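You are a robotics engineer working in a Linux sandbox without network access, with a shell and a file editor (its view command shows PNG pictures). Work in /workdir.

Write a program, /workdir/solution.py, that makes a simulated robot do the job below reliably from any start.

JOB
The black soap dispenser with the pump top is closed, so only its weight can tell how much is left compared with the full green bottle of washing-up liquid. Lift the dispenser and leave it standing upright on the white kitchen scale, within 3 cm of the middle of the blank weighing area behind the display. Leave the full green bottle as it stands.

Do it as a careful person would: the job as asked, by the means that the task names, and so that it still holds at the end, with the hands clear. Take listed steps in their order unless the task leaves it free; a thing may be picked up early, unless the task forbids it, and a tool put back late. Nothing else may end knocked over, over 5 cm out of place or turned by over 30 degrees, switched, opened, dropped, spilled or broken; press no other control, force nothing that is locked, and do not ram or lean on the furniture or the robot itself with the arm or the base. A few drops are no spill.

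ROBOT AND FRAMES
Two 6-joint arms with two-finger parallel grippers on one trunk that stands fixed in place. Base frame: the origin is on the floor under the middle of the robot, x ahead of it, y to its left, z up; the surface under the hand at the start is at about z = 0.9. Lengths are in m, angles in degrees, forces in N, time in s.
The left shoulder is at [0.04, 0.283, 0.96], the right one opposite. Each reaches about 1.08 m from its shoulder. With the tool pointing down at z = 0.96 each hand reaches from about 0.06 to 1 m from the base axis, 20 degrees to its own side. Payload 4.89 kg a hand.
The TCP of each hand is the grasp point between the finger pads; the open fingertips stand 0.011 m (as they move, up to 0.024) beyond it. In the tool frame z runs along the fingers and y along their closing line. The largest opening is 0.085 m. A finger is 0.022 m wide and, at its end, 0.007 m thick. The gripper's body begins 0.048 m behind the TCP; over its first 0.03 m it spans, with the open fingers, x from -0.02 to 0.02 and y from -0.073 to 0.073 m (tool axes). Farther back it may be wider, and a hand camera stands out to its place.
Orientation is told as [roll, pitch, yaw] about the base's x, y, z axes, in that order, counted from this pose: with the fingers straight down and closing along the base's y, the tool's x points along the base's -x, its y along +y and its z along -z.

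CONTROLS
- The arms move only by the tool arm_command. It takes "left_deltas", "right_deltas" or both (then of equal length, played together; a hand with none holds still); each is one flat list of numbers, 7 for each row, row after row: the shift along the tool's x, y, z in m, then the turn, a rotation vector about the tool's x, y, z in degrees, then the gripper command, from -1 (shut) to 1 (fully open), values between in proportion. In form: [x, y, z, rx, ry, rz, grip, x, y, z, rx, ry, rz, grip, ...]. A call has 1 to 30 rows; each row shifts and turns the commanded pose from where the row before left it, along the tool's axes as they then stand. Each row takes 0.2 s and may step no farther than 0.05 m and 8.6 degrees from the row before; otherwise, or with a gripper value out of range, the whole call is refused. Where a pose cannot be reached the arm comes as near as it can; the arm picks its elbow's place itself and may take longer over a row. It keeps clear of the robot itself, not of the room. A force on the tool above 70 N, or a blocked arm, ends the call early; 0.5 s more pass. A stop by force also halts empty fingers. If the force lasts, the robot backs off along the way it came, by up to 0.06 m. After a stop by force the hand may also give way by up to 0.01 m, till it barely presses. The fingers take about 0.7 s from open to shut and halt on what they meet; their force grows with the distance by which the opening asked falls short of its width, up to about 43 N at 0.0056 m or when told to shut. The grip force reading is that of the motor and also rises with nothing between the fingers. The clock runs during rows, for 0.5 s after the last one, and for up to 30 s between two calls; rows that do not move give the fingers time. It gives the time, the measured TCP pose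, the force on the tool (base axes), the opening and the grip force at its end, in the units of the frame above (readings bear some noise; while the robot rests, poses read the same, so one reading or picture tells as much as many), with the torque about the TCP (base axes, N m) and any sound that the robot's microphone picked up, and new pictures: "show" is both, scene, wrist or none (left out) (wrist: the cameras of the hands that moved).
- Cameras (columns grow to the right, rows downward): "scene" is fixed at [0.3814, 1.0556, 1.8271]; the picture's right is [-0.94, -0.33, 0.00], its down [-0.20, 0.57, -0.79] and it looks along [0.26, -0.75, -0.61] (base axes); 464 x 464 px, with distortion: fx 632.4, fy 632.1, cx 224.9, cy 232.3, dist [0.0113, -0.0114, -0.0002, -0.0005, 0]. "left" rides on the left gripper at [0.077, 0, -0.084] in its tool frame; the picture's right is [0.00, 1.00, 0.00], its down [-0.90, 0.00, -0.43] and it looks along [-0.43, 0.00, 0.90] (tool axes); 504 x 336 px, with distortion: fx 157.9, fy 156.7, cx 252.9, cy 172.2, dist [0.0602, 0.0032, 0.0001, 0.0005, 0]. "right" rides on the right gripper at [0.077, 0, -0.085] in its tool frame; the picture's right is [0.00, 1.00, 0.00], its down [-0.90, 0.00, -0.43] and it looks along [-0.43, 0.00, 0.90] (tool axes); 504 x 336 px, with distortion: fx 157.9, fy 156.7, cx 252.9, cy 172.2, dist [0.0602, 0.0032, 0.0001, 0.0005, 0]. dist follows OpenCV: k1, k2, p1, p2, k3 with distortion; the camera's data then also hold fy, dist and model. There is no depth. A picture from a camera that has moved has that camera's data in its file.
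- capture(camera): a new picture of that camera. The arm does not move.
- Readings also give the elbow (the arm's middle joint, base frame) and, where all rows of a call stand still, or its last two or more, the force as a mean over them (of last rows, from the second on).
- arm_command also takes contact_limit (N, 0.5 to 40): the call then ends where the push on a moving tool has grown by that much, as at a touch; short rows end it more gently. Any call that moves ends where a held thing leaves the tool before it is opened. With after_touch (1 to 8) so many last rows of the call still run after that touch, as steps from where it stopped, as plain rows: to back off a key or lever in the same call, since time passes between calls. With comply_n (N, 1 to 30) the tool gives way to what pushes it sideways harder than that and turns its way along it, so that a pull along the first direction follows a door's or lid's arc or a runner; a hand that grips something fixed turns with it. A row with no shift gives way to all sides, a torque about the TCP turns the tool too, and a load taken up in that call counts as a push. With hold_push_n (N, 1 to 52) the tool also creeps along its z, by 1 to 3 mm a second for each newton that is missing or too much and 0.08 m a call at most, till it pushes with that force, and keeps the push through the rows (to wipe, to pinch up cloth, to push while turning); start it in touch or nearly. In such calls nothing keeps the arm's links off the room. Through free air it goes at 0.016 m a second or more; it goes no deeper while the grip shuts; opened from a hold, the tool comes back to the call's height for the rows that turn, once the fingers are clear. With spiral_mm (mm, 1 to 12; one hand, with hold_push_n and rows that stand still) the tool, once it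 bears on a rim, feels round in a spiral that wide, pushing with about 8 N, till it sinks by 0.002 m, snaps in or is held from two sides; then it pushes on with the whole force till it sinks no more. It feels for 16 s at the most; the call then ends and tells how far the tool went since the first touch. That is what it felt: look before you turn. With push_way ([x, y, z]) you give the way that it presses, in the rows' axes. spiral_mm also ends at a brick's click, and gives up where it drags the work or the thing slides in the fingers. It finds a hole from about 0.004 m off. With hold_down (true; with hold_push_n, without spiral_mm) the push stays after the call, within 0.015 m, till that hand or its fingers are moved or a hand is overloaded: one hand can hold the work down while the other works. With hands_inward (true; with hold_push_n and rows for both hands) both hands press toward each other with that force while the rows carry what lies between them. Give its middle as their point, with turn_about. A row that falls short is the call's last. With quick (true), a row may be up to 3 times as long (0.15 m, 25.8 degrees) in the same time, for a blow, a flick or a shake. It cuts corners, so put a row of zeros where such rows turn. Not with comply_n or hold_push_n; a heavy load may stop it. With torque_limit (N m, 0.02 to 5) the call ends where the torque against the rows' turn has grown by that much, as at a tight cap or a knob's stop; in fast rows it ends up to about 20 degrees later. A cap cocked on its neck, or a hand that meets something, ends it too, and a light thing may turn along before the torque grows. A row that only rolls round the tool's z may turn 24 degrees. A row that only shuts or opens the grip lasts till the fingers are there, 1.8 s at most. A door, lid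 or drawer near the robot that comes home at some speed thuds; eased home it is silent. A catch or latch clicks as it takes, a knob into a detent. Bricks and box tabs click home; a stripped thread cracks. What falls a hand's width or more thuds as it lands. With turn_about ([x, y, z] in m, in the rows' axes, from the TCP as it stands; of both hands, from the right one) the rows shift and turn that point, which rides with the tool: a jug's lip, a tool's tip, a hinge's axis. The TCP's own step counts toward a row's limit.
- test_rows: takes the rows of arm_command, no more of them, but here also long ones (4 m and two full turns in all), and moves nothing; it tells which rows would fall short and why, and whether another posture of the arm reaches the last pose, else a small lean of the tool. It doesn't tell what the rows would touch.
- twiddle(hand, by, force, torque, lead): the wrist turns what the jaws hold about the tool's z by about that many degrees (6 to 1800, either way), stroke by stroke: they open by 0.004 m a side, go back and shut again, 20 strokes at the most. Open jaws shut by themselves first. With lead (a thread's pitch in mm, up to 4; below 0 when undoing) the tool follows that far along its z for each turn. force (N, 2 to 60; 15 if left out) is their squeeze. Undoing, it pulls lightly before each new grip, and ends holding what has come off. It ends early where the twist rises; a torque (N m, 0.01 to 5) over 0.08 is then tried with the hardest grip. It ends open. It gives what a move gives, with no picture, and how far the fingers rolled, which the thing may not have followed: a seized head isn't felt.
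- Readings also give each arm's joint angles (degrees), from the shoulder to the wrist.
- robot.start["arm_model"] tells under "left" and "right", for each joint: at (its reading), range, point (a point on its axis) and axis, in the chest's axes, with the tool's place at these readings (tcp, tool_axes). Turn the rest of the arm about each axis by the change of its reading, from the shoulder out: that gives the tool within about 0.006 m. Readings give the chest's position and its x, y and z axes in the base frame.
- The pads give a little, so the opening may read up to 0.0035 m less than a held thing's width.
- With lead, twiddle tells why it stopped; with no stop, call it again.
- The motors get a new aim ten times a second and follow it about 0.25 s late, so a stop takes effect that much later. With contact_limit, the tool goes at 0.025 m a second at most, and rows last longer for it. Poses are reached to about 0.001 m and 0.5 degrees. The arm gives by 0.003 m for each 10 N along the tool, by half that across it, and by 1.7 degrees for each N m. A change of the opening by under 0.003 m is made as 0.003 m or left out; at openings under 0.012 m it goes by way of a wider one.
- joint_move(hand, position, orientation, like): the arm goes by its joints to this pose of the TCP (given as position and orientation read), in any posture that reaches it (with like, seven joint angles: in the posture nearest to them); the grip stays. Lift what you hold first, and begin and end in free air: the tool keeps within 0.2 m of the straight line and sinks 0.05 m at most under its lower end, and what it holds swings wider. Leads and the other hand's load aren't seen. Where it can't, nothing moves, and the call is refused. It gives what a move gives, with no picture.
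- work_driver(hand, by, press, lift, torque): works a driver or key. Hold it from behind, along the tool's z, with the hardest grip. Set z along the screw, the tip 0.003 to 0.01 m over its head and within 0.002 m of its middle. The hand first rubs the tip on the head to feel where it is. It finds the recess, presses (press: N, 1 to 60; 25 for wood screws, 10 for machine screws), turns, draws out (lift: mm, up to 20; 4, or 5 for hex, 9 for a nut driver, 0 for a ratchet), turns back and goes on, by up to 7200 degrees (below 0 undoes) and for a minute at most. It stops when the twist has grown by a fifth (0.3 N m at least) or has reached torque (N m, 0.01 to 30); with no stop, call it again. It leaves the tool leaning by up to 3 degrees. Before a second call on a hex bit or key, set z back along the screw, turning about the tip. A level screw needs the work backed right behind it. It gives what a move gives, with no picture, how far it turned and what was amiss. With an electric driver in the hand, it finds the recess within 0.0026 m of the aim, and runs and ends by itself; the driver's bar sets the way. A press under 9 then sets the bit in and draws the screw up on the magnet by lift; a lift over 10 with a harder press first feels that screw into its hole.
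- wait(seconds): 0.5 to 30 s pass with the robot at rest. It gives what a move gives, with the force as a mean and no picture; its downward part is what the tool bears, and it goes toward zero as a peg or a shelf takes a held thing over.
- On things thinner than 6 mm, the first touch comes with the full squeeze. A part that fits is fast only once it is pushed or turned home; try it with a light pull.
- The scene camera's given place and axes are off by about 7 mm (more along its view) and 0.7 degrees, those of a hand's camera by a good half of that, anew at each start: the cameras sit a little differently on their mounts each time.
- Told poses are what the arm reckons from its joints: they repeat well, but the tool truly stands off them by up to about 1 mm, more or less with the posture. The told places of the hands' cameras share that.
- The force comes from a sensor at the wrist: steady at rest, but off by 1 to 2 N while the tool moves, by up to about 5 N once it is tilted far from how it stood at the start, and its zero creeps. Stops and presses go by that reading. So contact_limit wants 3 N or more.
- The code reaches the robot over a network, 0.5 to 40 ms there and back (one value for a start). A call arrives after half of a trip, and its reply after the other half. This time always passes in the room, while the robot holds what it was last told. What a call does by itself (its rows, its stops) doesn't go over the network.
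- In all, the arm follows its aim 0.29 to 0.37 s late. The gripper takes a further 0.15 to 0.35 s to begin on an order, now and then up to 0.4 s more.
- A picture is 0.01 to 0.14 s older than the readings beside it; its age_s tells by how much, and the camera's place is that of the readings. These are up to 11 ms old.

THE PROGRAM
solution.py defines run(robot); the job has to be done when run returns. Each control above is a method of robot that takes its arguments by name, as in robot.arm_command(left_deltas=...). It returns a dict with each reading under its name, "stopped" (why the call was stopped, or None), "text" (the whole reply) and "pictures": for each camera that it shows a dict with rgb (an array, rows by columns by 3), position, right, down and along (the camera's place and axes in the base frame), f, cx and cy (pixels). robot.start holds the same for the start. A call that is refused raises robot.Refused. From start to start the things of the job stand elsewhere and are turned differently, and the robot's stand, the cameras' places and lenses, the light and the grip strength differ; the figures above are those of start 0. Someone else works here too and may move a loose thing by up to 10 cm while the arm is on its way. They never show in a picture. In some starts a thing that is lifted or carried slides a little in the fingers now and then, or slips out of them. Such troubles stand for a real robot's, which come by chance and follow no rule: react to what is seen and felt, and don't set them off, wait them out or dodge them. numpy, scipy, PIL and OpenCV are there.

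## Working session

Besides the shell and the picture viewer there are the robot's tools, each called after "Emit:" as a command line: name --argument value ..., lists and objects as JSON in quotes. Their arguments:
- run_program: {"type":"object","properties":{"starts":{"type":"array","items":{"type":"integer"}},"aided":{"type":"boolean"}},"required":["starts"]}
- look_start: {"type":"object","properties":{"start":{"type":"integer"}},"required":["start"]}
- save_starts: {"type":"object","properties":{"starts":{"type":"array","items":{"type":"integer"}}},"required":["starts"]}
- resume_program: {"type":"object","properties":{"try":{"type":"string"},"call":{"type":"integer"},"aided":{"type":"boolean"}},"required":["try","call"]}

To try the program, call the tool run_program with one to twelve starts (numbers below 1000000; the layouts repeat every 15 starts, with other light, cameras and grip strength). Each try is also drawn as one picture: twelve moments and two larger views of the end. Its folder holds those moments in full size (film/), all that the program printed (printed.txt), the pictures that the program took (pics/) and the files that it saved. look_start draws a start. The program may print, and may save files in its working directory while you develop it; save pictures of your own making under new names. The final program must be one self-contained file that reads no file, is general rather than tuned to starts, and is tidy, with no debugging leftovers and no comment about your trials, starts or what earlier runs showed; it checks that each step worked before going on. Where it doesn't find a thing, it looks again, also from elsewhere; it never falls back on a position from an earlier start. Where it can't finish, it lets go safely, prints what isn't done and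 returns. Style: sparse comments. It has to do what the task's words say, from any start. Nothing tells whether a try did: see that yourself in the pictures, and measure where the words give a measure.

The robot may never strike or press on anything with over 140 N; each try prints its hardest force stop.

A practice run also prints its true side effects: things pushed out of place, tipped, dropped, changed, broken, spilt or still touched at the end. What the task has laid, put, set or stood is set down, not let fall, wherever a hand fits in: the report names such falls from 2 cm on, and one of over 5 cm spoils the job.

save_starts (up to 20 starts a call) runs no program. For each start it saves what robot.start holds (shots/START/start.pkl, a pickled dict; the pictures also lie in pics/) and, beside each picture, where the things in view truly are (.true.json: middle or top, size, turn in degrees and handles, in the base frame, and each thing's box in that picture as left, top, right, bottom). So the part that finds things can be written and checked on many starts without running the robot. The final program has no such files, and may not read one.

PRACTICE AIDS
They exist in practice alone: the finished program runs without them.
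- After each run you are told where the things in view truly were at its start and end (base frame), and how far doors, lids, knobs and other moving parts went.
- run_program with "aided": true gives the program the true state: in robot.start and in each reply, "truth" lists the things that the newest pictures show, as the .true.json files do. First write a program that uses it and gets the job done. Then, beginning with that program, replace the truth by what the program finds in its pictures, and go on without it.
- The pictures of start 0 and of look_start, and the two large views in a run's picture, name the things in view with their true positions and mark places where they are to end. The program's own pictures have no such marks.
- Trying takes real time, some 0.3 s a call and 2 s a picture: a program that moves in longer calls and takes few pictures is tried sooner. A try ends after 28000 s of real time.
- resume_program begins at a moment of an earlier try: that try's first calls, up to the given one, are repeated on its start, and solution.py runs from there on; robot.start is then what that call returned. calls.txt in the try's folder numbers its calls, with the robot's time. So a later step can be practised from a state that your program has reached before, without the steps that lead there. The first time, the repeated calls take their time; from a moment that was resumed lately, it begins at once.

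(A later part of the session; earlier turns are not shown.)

Emit:
run_program --starts '[417,418,419,420,421,422,423,424,425,426,427,428]'

```text
start 417: the program ran to its end; ended at 66 s after 84 calls; force stops 0; side effects: none; picture: runs/016_start417/film.png
truly, at the start (base frame, m): soap dispenser middle [0.982, -0.2, 0.961], turned -32.0 degrees; kitchen scale pan top [0.638, 0.039, 0.918], turned -90.0 degrees; washing-up liquid middle [0.631, 0.418, 1.012], turned 162.0 degrees; kitchen scale tare button middle [0.534, -0.016, 0.919], slid to -0.0 (shut 0.0, open 0.002); kitchen scale middle [0.62, 0.039, 0.909], turned -90.0 degrees; water filter lever middle [0.901, -0.44, 1.183], turned to 0.0 degrees (shut 0.0, open 80.0)
truly, at the end (base frame, m): soap dispenser middle [0.64, 0.042, 0.979], turned 24.0 degrees; kitchen scale pan top [0.638, 0.039, 0.918], turned -90.0 degrees; washing-up liquid middle [0.631, 0.418, 1.012], turned 162.0 degrees; soap pump middle [0.644, 0.032, 1.072], slid to -0.0 (shut 0.0, open 0.018); kitchen scale tare button middle [0.534, -0.016, 0.919], slid to -0.0 (shut 0.0, open 0.002); kitchen scale middle [0.62, 0.039, 0.909], turned -90.0 degrees; serving spoon middle [0.724, 0.582, 1.066], turned -119.0 degrees
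truly, parts that move: kitchen scale tare button slides from 0 (shut) to 2 (open) mm: -0 at the start, -0 to -0 on the way, -0 at the end; water filter lever turns from 0 (shut) to 80 (open) degrees: 0 at the start, 0 to 0 on the way, 0 at the end; soap pump slides from 0 (shut) to 18 (open) mm: -0 at the start, -0 to -0 on the way, -0 at the end; tap temperature collar turns from 0 (shut) to 60 (open) degrees: 0 at the start, 0 to 0 on the way, 0 at the end; wide top drawer slides from 0 (shut) to 400 (open) mm: 0 at the start, 0 to 0 on the way, 0 at the end
Looking again: the dispenser is not where it was.
The dispenser stands on the middle of the scale's weighing area.

start 418: the program ran to its end; ended at 57 s after 71 calls; force stops 0; side effects: none; picture: runs/016_start418/film.png
truly, at the start (base frame, m): soap dispenser middle [0.911, -0.081, 0.961], turned -2.0 degrees; kitchen scale pan top [0.606, 0.12, 0.918], turned -90.0 degrees; washing-up liquid middle [0.611, 0.451, 1.012], turned 21.0 degrees; kitchen scale middle [0.588, 0.12, 0.909], turned -90.0 degrees; kitchen scale tare button middle [0.502, 0.065, 0.919], slid to -0.0 (shut 0.0, open 0.002); oil cruet middle [0.883, -0.254, 0.977], turned -90.0 degrees; soap pump middle [0.911, -0.092, 1.054], slid to -0.0 (shut 0.0, open 0.018)
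truly, at the end (base frame, m): soap dispenser middle [0.608, 0.122, 0.979], turned 20.0 degrees; kitchen scale pan top [0.606, 0.12, 0.918], turned -90.0 degrees; washing-up liquid middle [0.611, 0.451, 1.012], turned 21.0 degrees; soap pump middle [0.612, 0.112, 1.072], slid to -0.0 (shut 0.0, open 0.018); kitchen scale tare button middle [0.502, 0.065, 0.919], slid to -0.0 (shut 0.0, open 0.002); kitchen scale middle [0.588, 0.12, 0.909], turned -90.0 degrees
truly, parts that move: kitchen scale tare button slides from 0 (shut) to 2 (open) mm: -0 at the start, -0 to -0 on the way, -0 at the end; soap pump slides from 0 (shut) to 18 (open) mm: -0 at the start, -0 to -0 on the way, -0 at the end; water filter lever turns from 0 (shut) to 80 (open) degrees: 0 at the start, 0 to 0 on the way, 0 at the end; wide top drawer slides from 0 (shut) to 400 (open) mm: 0 at the start, 0 to 0 on the way, 0 at the end
The dispenser stands on the middle of the scale's weighing area.

start 419: the program ran to its end; ended at 57 s after 67 calls; force stops 0; side effects: none; picture: runs/016_start419/film.png
truly, at the start (base frame, m): soap dispenser middle [0.748, -0.129, 0.961], turned -169.0 degrees; kitchen scale pan top [0.638, 0.087, 0.918], turned -90.0 degrees; washing-up liquid middle [0.646, 0.453, 1.012], turned 97.0 degrees; soap pump middle [0.746, -0.118, 1.054], slid to -0.0 (shut 0.0, open 0.018); kitchen scale tare button middle [0.534, 0.032, 0.919], slid to -0.0 (shut 0.0, open 0.002); kitchen scale middle [0.62, 0.087, 0.909], turned -90.0 degrees; water filter lever middle [0.901, -0.39, 1.183], turned to 0.0 degrees (shut 0.0, open 80.0)
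truly, at the end (base frame, m): soap dispenser middle [0.643, 0.088, 0.979], turned -150.0 degrees; kitchen scale pan top [0.638, 0.087, 0.918], turned -90.0 degrees; washing-up liquid middle [0.646, 0.453, 1.012], turned 97.0 degrees; soap pump middle [0.637, 0.097, 1.072], slid to -0.0 (shut 0.0, open 0.018); kitchen scale tare button middle [0.534, 0.032, 0.919], slid to -0.0 (shut 0.0, open 0.002); kitchen scale middle [0.62, 0.087, 0.909], turned -90.0 degrees
truly, parts that move: soap pump slides from 0 (shut) to 18 (open) mm: -0 at the start, -0 to -0 on the way, -0 at the end; kitchen scale tare button slides from 0 (shut) to 2 (open) mm: -0 at the start, -0 to -0 on the way, -0 at the end; water filter lever turns from 0 (shut) to 80 (open) degrees: 0 at the start, 0 to 0 on the way, 0 at the end; wide top drawer slides from 0 (shut) to 400 (open) mm: 0 at the start, 0 to 0 on the way, 0 at the end
The dispenser stands on the middle of the scale's weighing area.

start 420: the program ran to its end; ended at 65 s after 84 calls; force stops 0; side effects: none; picture: runs/016_start420/film.png
truly, at the start (base frame, m): soap dispenser middle [0.948, -0.128, 0.961], turned -154.0 degrees; kitchen scale pan top [0.638, 0.107, 0.918], turned -90.0 degrees; washing-up liquid middle [0.597, 0.414, 1.012], turned -67.0 degrees; kitchen scale middle [0.62, 0.107, 0.909], turned -90.0 degrees; kitchen scale tare button middle [0.534, 0.052, 0.919], slid to -0.0 (shut 0.0, open 0.002); serving spoon middle [0.724, 0.582, 1.066], turned -119.0 degrees; nylon turner middle [0.707, 0.613, 1.035], turned -179.0 degrees; water filter lever middle [0.901, -0.44, 1.183], turned to 0.0 degrees (shut 0.0, open 80.0)
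truly, at the end (base frame, m): soap dispenser middle [0.647, 0.108, 0.979], turned -129.0 degrees; kitchen scale pan top [0.638, 0.107, 0.918], turned -90.0 degrees; washing-up liquid middle [0.597, 0.414, 1.012], turned -67.0 degrees; soap pump middle [0.638, 0.115, 1.072], slid to -0.0 (shut 0.0, open 0.018); kitchen scale tare button middle [0.534, 0.052, 0.919], slid to -0.0 (shut 0.0, open 0.002); kitchen scale middle [0.62, 0.107, 0.909], turned -90.0 degrees; serving spoon middle [0.724, 0.582, 1.066], turned -119.0 degrees
truly, parts that move: kitchen scale tare button slides from 0 (shut) to 2 (open) mm: -0 at the start, -0 to -0 on the way, -0 at the end; water filter lever turns from 0 (shut) to 80 (open) degrees: 0 at the start, 0 to 0 on the way, 0 at the end; soap pump slides from 0 (shut) to 18 (open) mm: -0 at the start, -0 to -0 on the way, -0 at the end; wide top drawer slides from 0 (shut) to 400 (open) mm: 0 at the start, 0 to 0 on the way, 0 at the end
Looking again: the dispenser is not where it was.
The dispenser stands on the middle of the scale's weighing area.

start 421: the program ran to its end; ended at 59 s after 71 calls; force stops 0; side effects: none; picture: runs/016_start421/film.png
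truly, at the start (base frame, m): soap dispenser middle [0.932, -0.128, 0.961], turned 112.0 degrees; kitchen scale pan top [0.638, 0.089, 0.918], turned -90.0 degrees; washing-up liquid middle [0.607, 0.463, 1.012], turned 119.0 degrees; kitchen scale middle [0.62, 0.089, 0.909], turned -90.0 degrees; kitchen scale tare button middle [0.534, 0.034, 0.919], slid to -0.0 (shut 0.0, open 0.002); water filter lever middle [0.901, -0.39, 1.183], turned to 0.0 degrees (shut 0.0, open 80.0)
truly, at the end (base frame, m): soap dispenser middle [0.644, 0.091, 0.979], turned 135.0 degrees; kitchen scale pan top [0.638, 0.089, 0.918], turned -90.0 degrees; washing-up liquid middle [0.607, 0.463, 1.012], turned 119.0 degrees; soap pump middle [0.652, 0.099, 1.072], slid to -0.0 (shut 0.0, open 0.018); kitchen scale tare button middle [0.534, 0.034, 0.919], slid to -0.0 (shut 0.0, open 0.002); kitchen scale middle [0.62, 0.089, 0.909], turned -90.0 degrees
truly, parts that move: kitchen scale tare button slides from 0 (shut) to 2 (open) mm: -0 at the start, -0 to -0 on the way, -0 at the end; water filter lever turns from 0 (shut) to 80 (open) degrees: 0 at the start, 0 to 0 on the way, 0 at the end; soap pump slides from 0 (shut) to 18 (open) mm: -0 at the start, -0 to -0 on the way, -0 at the end; wide top drawer slides from 0 (shut) to 400 (open) mm: 0 at the start, 0 to 0 on the way, 0 at the end
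The dispenser stands on the middle of the scale's weighing area.

start 422: the program ran to its end; ended at 52 s after 67 calls; force stops 0; side effects: none; picture: runs/016_start422/film.png
truly, at the start (base frame, m): soap dispenser middle [0.683, -0.044, 0.961], turned -96.0 degrees; kitchen scale pan top [0.588, 0.217, 0.918], turned -90.0 degrees; washing-up liquid middle [0.559, 0.53, 1.012], turned 90.0 degrees; soap pump middle [0.672, -0.043, 1.054], slid to -0.0 (shut 0.0, open 0.018); kitchen scale tare button middle [0.484, 0.162, 0.919], slid to -0.0 (shut 0.0, open 0.002); kitchen scale middle [0.57, 0.217, 0.909], turned -90.0 degrees
truly, at the end (base frame, m): soap dispenser middle [0.59, 0.218, 0.979], turned -77.0 degrees; washing-up liquid middle [0.559, 0.53, 1.012], turned 90.0 degrees; soap pump middle [0.58, 0.216, 1.072], slid to -0.0 (shut 0.0, open 0.018); kitchen scale tare button middle [0.484, 0.162, 0.919], slid to -0.0 (shut 0.0, open 0.002); kitchen scale middle [0.57, 0.217, 0.909], turned -90.0 degrees
truly, parts that move: soap pump slides from 0 (shut) to 18 (open) mm: -0 at the start, -0 to -0 on the way, -0 at the end; kitchen scale tare button slides from 0 (shut) to 2 (open) mm: -0 at the start, -0 to -0 on the way, -0 at the end; water filter lever turns from 0 (shut) to 80 (open) degrees: 0 at the start, 0 to 0 on the way, 0 at the end; wide top drawer slides from 0 (shut) to 400 (open) mm: 0 at the start, 0 to 0 on the way, 0 at the end
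The dispenser stands on the middle of the scale's weighing area.

start 423: the program ran to its end; ended at 55 s after 67 calls; force stops 0; side effects: none; picture: runs/016_start423/film.png
truly, at the start (base frame, m): soap dispenser middle [0.822, -0.108, 0.961], turned -68.0 degrees; kitchen scale pan top [0.608, 0.12, 0.918], turned -90.0 degrees; washing-up liquid middle [0.612, 0.387, 1.012], turned -82.0 degrees; kitchen scale middle [0.59, 0.12, 0.909], turned -90.0 degrees; kitchen scale tare button middle [0.504, 0.065, 0.919], slid to -0.0 (shut 0.0, open 0.002); soap pump middle [0.812, -0.112, 1.054], slid to -0.0 (shut 0.0, open 0.018); serving spoon middle [0.724, 0.633, 1.066], turned -118.0 degrees; nylon turner middle [0.707, 0.663, 1.035], turned -179.0 degrees
truly, at the end (base frame, m): soap dispenser middle [0.611, 0.123, 0.979], turned -45.0 degrees; kitchen scale pan top [0.608, 0.12, 0.918], turned -90.0 degrees; washing-up liquid middle [0.612, 0.387, 1.012], turned -82.0 degrees; soap pump middle [0.603, 0.116, 1.072], slid to -0.0 (shut 0.0, open 0.018); kitchen scale tare button middle [0.504, 0.065, 0.919], slid to -0.0 (shut 0.0, open 0.002); kitchen scale middle [0.59, 0.12, 0.909], turned -90.0 degrees
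truly, parts that move: kitchen scale tare button slides from 0 (shut) to 2 (open) mm: -0 at the start, -0 to -0 on the way, -0 at the end; soap pump slides from 0 (shut) to 18 (open) mm: -0 at the start, -0 to -0 on the way, -0 at the end; water filter lever turns from 0 (shut) to 80 (open) degrees: 0 at the start, 0 to 0 on the way, 0 at the end; wide top drawer slides from 0 (shut) to 400 (open) mm: 0 at the start, 0 to 0 on the way, 0 at the end
The dispenser stands on the middle of the scale's weighing area.

start 424: the program ran to its end; ended at 56 s after 69 calls; force stops 0; side effects: none; picture: runs/016_start424/film.png
truly, at the start (base frame, m): soap dispenser middle [0.908, -0.075, 0.961], turned 125.0 degrees; kitchen scale pan top [0.688, 0.186, 0.918], turned -90.0 degrees; washing-up liquid middle [0.682, 0.361, 1.012], turned -14.0 degrees; kitchen scale middle [0.67, 0.186, 0.909], turned -90.0 degrees; kitchen scale tare button middle [0.584, 0.131, 0.919], slid to -0.0 (shut 0.0, open 0.002); serving spoon middle [0.774, 0.633, 1.066], turned -118.0 degrees; nylon turner middle [0.757, 0.663, 1.035], turned -179.0 degrees; wide top drawer middle [0.709, 0.345, 0.734], slid to 0.0 (shut 0.0, open 0.4); whisk middle [0.828, 0.655, 1.084], turned -14.0 degrees; ladle middle [0.777, 0.69, 1.052], turned 118.0 degrees
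truly, at the end (base frame, m): soap dispenser middle [0.693, 0.187, 0.979], turned 146.0 degrees; kitchen scale pan top [0.688, 0.186, 0.918], turned -90.0 degrees; washing-up liquid middle [0.682, 0.361, 1.012], turned -14.0 degrees; soap pump middle [0.699, 0.196, 1.072], slid to -0.0 (shut 0.0, open 0.018); kitchen scale tare button middle [0.584, 0.131, 0.919], slid to -0.0 (shut 0.0, open 0.002); kitchen scale middle [0.67, 0.186, 0.909], turned -90.0 degrees
truly, parts that move: kitchen scale tare button slides from 0 (shut) to 2 (open) mm: -0 at the start, -0 to -0 on the way, -0 at the end; wide top drawer slides from 0 (shut) to 400 (open) mm: 0 at the start, 0 to 0 on the way, 0 at the end; soap pump slides from 0 (shut) to 18 (open) mm: -0 at the start, -0 to -0 on the way, -0 at the end; water filter lever turns from 0 (shut) to 80 (open) degrees: 0 at the start, 0 to 0 on the way, 0 at the end
The dispenser stands on the middle of the scale's weighing area.

start 425: the program ran to its end; ended at 56 s after 71 calls; force stops 0; side effects: none; picture: runs/016_start425/film.png
truly, at the start (base frame, m): soap dispenser middle [0.935, -0.09, 0.961], turned -87.0 degrees; kitchen scale pan top [0.638, 0.175, 0.918], turned -90.0 degrees; washing-up liquid middle [0.635, 0.513, 1.012], turned 35.0 degrees; kitchen scale tare button middle [0.534, 0.12, 0.919], slid to -0.0 (shut 0.0, open 0.002); kitchen scale middle [0.62, 0.175, 0.909], turned -90.0 degrees
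truly, at the end (base frame, m): soap dispenser middle [0.64, 0.179, 0.979], turned -61.0 degrees; kitchen scale pan top [0.638, 0.175, 0.918], turned -90.0 degrees; washing-up liquid middle [0.635, 0.513, 1.012], turned 35.0 degrees; soap pump middle [0.63, 0.174, 1.072], slid to -0.0 (shut 0.0, open 0.018); kitchen scale tare button middle [0.534, 0.12, 0.919], slid to -0.0 (shut 0.0, open 0.002); kitchen scale middle [0.62, 0.175, 0.909], turned -90.0 degrees
truly, parts that move: kitchen scale tare button slides from 0 (shut) to 2 (open) mm: -0 at the start, -0 to -0 on the way, -0 at the end; soap pump slides from 0 (shut) to 18 (open) mm: -0 at the start, -0 to -0 on the way, -0 at the end; water filter lever turns from 0 (shut) to 80 (open) degrees: 0 at the start, 0 to 0 on the way, 0 at the end; wide top drawer slides from 0 (shut) to 400 (open) mm: 0 at the start, 0 to 0 on the way, 0 at the end
The dispenser stands on the middle of the scale's weighing area.

start 426: the program ran to its end; ended at 80 s after 97 calls; force stops 0; side effects: none; picture: runs/016_start426/film.png
truly, at the start (base frame, m): soap dispenser middle [0.899, -0.151, 0.961], turned -108.0 degrees; kitchen scale pan top [0.604, 0.07, 0.918], turned -90.0 degrees; washing-up liquid middle [0.61, 0.353, 1.012], turned -32.0 degrees; kitchen scale middle [0.586, 0.07, 0.909], turned -90.0 degrees; kitchen scale tare button middle [0.5, 0.015, 0.919], slid to -0.0 (shut 0.0, open 0.002); water filter lever middle [0.901, -0.44, 1.183], turned to 0.0 degrees (shut 0.0, open 80.0); oil cruet middle [0.881, -0.304, 0.977], turned -90.0 degrees; soap pump middle [0.888, -0.148, 1.054], slid to -0.0 (shut 0.0, open 0.018)
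truly, at the end (base frame, m): soap dispenser middle [0.607, 0.072, 0.979], turned -83.0 degrees; kitchen scale pan top [0.604, 0.07, 0.918], turned -90.0 degrees; washing-up liquid middle [0.61, 0.353, 1.012], turned -32.0 degrees; soap pump middle [0.596, 0.071, 1.072], slid to -0.0 (shut 0.0, open 0.018); kitchen scale tare button middle [0.5, 0.015, 0.919], slid to -0.0 (shut 0.0, open 0.002); kitchen scale middle [0.586, 0.07, 0.909], turned -90.0 degrees; serving spoon middle [0.724, 0.582, 1.066], turned -119.0 degrees
truly, parts that move: kitchen scale tare button slides from 0 (shut) to 2 (open) mm: -0 at the start, -0 to -0 on the way, -0 at the end; water filter lever turns from 0 (shut) to 80 (open) degrees: 0 at the start, 0 to 0 on the way, 0 at the end; soap pump slides from 0 (shut) to 18 (open) mm: -0 at the start, -0 to -0 on the way, -0 at the end; wide top drawer slides from 0 (shut) to 400 (open) mm: 0 at the start, 0 to 0 on the way, 0 at the end
Looking again: the dispenser has slid in the fingers.
The dispenser stands on the middle of the scale's weighing area.

start 427: the program ran to its end; ended at 55 s after 65 calls; force stops 0; side effects: none; picture: runs/016_start427/film.png
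truly, at the start (base frame, m): soap dispenser middle [0.75, -0.03, 0.961], turned 16.0 degrees; kitchen scale pan top [0.688, 0.22, 0.918], turned -90.0 degrees; washing-up liquid middle [0.644, 0.386, 1.012], turned -91.0 degrees; kitchen scale middle [0.67, 0.22, 0.909], turned -90.0 degrees; kitchen scale tare button middle [0.584, 0.165, 0.919], slid to -0.0 (shut 0.0, open 0.002); soap pump middle [0.753, -0.041, 1.054], slid to -0.0 (shut 0.0, open 0.018); serving spoon middle [0.774, 0.682, 1.066], turned -119.0 degrees; wide top drawer middle [0.709, 0.395, 0.734], slid to 0.0 (shut 0.0, open 0.4)
truly, at the end (base frame, m): soap dispenser middle [0.689, 0.22, 0.979], turned 33.0 degrees; kitchen scale pan top [0.688, 0.22, 0.918], turned -90.0 degrees; washing-up liquid middle [0.644, 0.386, 1.012], turned -91.0 degrees; soap pump middle [0.696, 0.211, 1.072], slid to -0.0 (shut 0.0, open 0.018); kitchen scale tare button middle [0.584, 0.165, 0.919], slid to -0.0 (shut 0.0, open 0.002); kitchen scale middle [0.67, 0.22, 0.909], turned -90.0 degrees
truly, parts that move: kitchen scale tare button slides from 0 (shut) to 2 (open) mm: -0 at the start, -0 to -0 on the way, -0 at the end; soap pump slides from 0 (shut) to 18 (open) mm: -0 at the start, -0 to -0 on the way, -0 at the end; wide top drawer slides from 0 (shut) to 400 (open) mm: 0 at the start, 0 to 0 on the way, 0 at the end
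The dispenser stands on the middle of the scale's weighing area.

start 428: the program ran to its end; ended at 60 s after 71 calls; force stops 0; side effects: none; picture: runs/016_start428/film.png
truly, at the start (base frame, m): soap dispenser middle [0.864, -0.028, 0.961], turned -70.0 degrees; kitchen scale pan top [0.588, 0.238, 0.918], turned -90.0 degrees; washing-up liquid middle [0.54, 0.435, 1.012], turned -126.0 degrees; kitchen scale middle [0.57, 0.238, 0.909], turned -90.0 degrees; kitchen scale tare button middle [0.484, 0.183, 0.919], slid to -0.0 (shut 0.0, open 0.002); water filter lever middle [0.851, -0.34, 1.183], turned to 0.0 degrees (shut 0.0, open 80.0); soap pump middle [0.854, -0.032, 1.054], slid to -0.0 (shut 0.0, open 0.018); oil cruet middle [0.865, -0.136, 0.977], turned -90.0 degrees; serving spoon middle [0.674, 0.682, 1.066], turned -119.0 degrees; nylon turner middle [0.657, 0.713, 1.035], turned -179.0 degrees; whisk middle [0.728, 0.705, 1.084], turned -14.0 degrees
truly, at the end (base frame, m): soap dispenser middle [0.59, 0.237, 0.979], turned -45.0 degrees; kitchen scale pan top [0.588, 0.238, 0.918], turned -90.0 degrees; washing-up liquid middle [0.54, 0.435, 1.012], turned -126.0 degrees; soap pump middle [0.582, 0.23, 1.072], slid to -0.0 (shut 0.0, open 0.018); kitchen scale tare button middle [0.484, 0.183, 0.919], slid to -0.0 (shut 0.0, open 0.002); kitchen scale middle [0.57, 0.238, 0.909], turned -90.0 degrees
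truly, parts that move: kitchen scale tare button slides from 0 (shut) to 2 (open) mm: -0 at the start, -0 to -0 on the way, -0 at the end; water filter lever turns from 0 (shut) to 80 (open) degrees: 0 at the start, 0 to 0 on the way, 0 at the end; soap pump slides from 0 (shut) to 18 (open) mm: -0 at the start, -0 to -0 on the way, -0 at the end; wide top drawer slides from 0 (shut) to 400 (open) mm: 0 at the start, 0 to 0 on the way, 0 at the end
The dispenser stands on the middle of the scale's weighing area.
```

View /workdir/runs/016_start420/film.png

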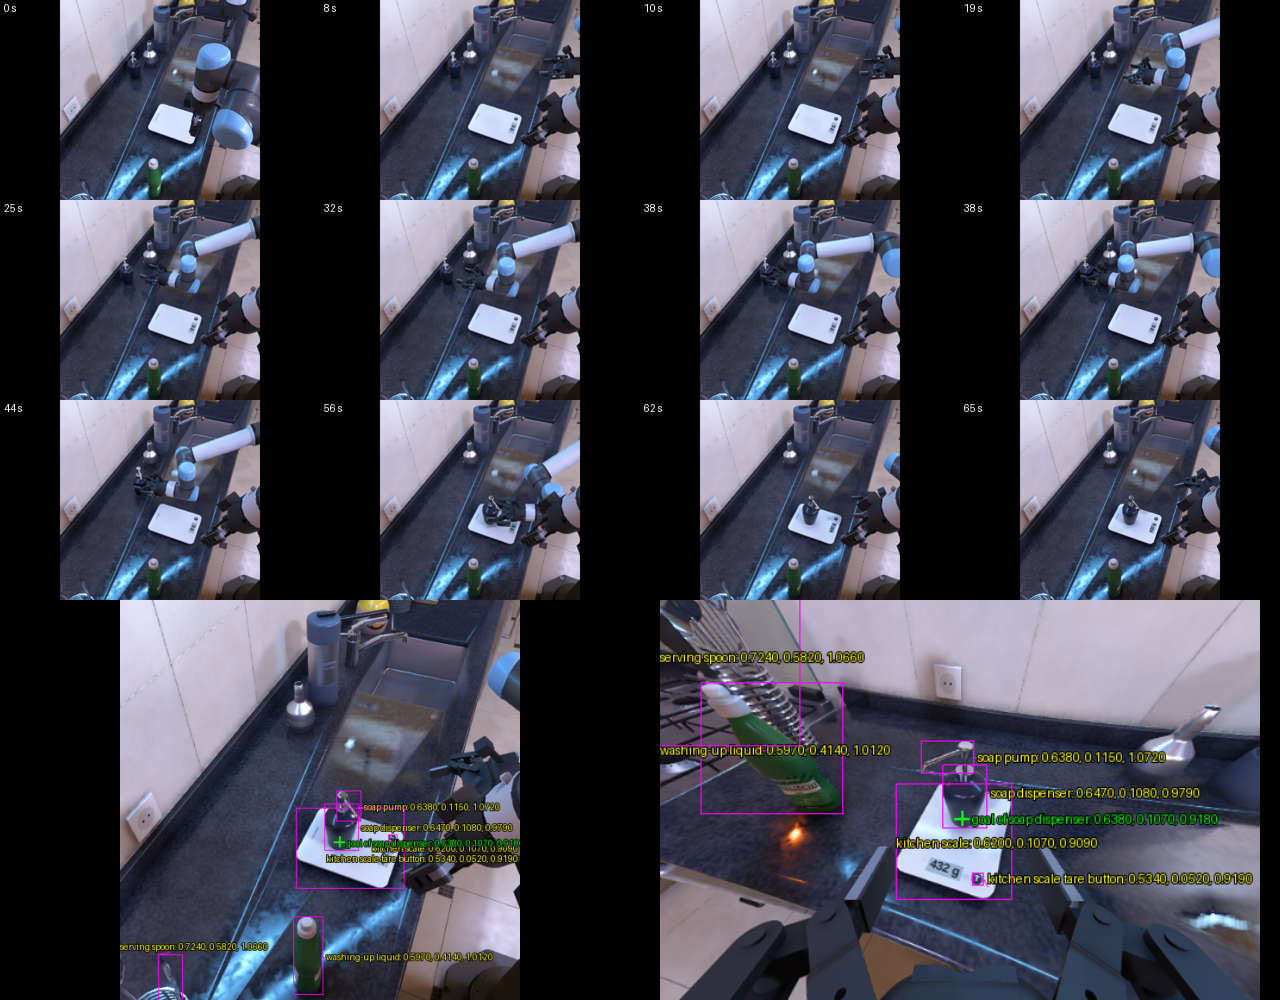

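View /workdir/runs/016_start426/film.png

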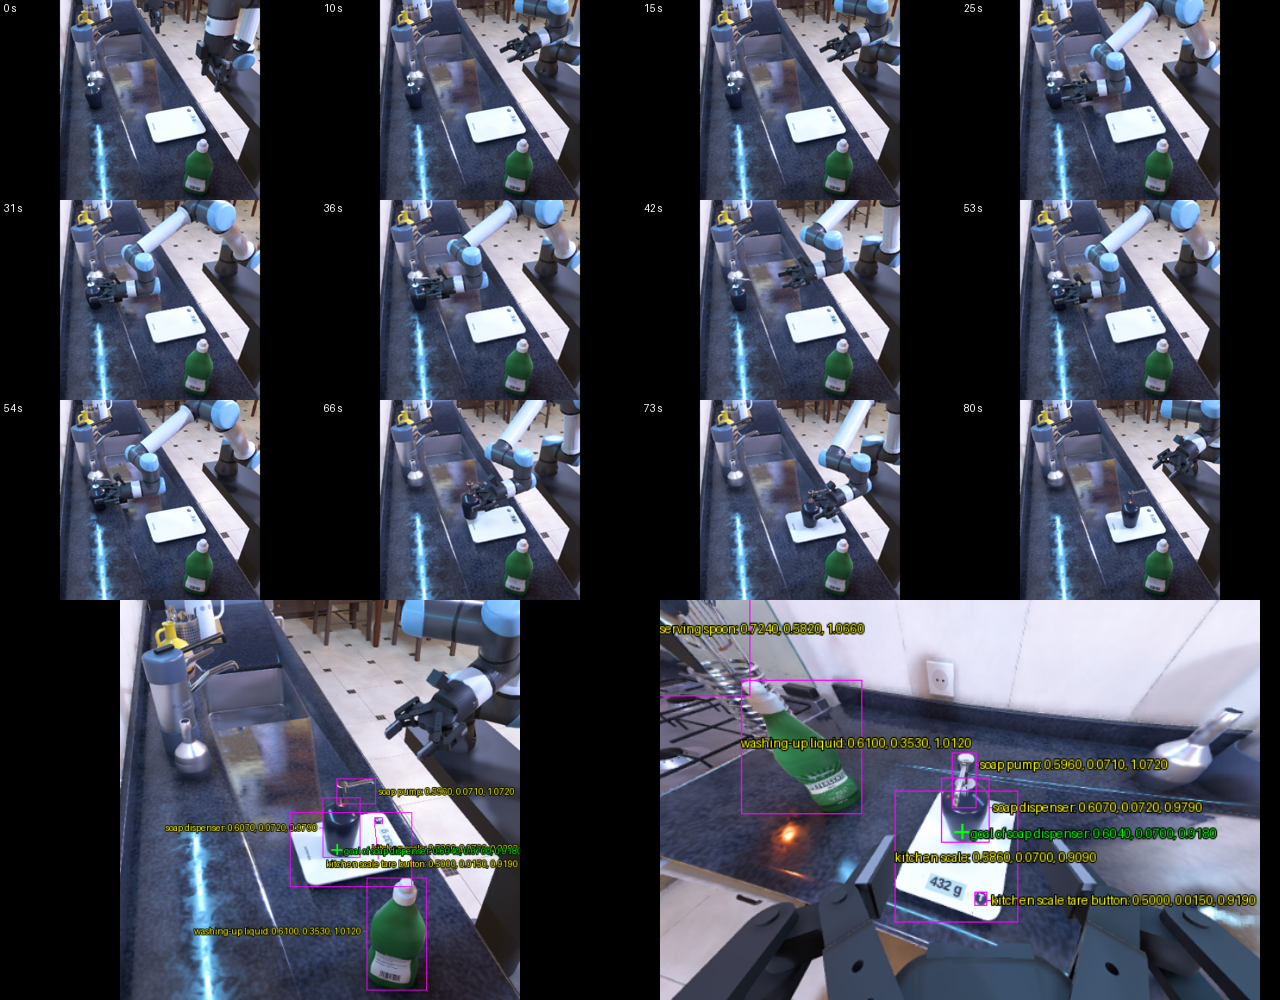

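```bash
cd /workdir && python - <<'E'
import numpy as np
d={417:((.640,.042),(.638,.039)),418:((.608,.122),(.606,.12)),419:((.643,.088),(.638,.087)),420:((.647,.108),(.638,.107)),421:((.644,.091),(.638,.089)),422:((.59,.218),(.588,.217)),423:((.611,.123),(.608,.12)),424:((.693,.187),(.688,.186)),425:((.64,.179),(.638,.175)),426:((.607,.072),(.604,.07)),427:((.689,.22),(.688,.22)),428:((.59,.237),(.588,.238))}
print({k:round(1000*float(np.linalg.norm(np.subtract(*v))),1) for k,v in d.items()})
E
for s in $(seq 405 428); do f=$(ls -d runs/*_start$s | tail -1); echo "$s: $(grep -c 'slid in' $f/printed.txt) slid, $(grep -c 'not where' $f/printed.txt) moved, $(grep -c 'not in the hand' $f/printed.txt) out, $(grep -c 'not felt' $f/printed.txt) unfelt | $(tail -1 $f/printed.txt)"; done; cmp solution.py dev/main_v3.py && echo same
```

```text
{417: 3.6, 418: 2.8, 419: 5.1, 420: 9.1, 421: 6.3, 422: 2.2, 423: 4.2, 424: 5.1, 425: 4.5, 426: 3.6, 427: 1.0, 428: 2.2}
405: 0 slid, 1 moved, 0 out, 0 unfelt | The dispenser stands on the middle of the scale's weighing area.
406: 0 slid, 0 moved, 0 out, 0 unfelt | The dispenser stands on the middle of the scale's weighing area.
407: 0 slid, 0 moved, 0 out, 0 unfelt | The dispenser stands on the middle of the scale's weighing area.
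408: 0 slid, 0 moved, 0 out, 0 unfelt | The dispenser stands on the middle of the scale's weighing area.
409: 0 slid, 0 moved, 0 out, 0 unfelt | The dispenser stands on the middle of the scale's weighing area.
410: 0 slid, 0 moved, 0 out, 0 unfelt | The dispenser stands on the middle of the scale's weighing area.
411: 1 slid, 2 moved, 0 out, 0 unfelt | The dispenser stands on the middle of the scale's weighing area.
412: 1 slid, 0 moved, 0 out, 0 unfelt | The dispenser stands on the middle of the scale's weighing area.
413: 0 slid, 1 moved, 0 out, 0 unfelt | The dispenser stands on the middle of the scale's weighing area.
414: 0 slid, 0 moved, 0 out, 0 unfelt | The dispenser stands on the middle of the scale's weighing area.
415: 0 slid, 1 moved, 0 out, 0 unfelt | The dispenser stands on the middle of the scale's weighing area.
416: 0 slid, 0 moved, 0 out, 0 unfelt | The dispenser stands on the middle of the scale's weighing area.
417: 0 slid, 1 moved, 0 out, 0 unfelt | The dispenser stands on the middle of the scale's weighing area.
418: 0 slid, 0 moved, 0 out, 0 unfelt | The dispenser stands on the middle of the scale's weighing area.
419: 0 slid, 0 moved, 0 out, 0 unfelt | The dispenser stands on the middle of the scale's weighing area.
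420: 0 slid, 1 moved, 0 out, 0 unfelt | The dispenser stands on the middle of the scale's weighing area.
421: 0 slid, 0 moved, 0 out, 0 unfelt | The dispenser stands on the middle of the scale's weighing area.
422: 0 slid, 0 moved, 0 out, 0 unfelt | The dispenser stands on the middle of the scale's weighing area.
423: 0 slid, 0 moved, 0 out, 0 unfelt | The dispenser stands on the middle of the scale's weighing area.
424: 0 slid, 0 moved, 0 out, 0 unfelt | The dispenser stands on the middle of the scale's weighing area.
425: 0 slid, 0 moved, 0 out, 0 unfelt | The dispenser stands on the middle of the scale's weighing area.
426: 1 slid, 0 moved, 0 out, 0 unfelt | The dispenser stands on the middle of the scale's weighing area.
427: 0 slid, 0 moved, 0 out, 0 unfelt | The dispenser stands on the middle of the scale's weighing area.
428: 0 slid, 0 moved, 0 out, 0 unfelt | The dispenser stands on the middle of the scale's weighing area.
same
```

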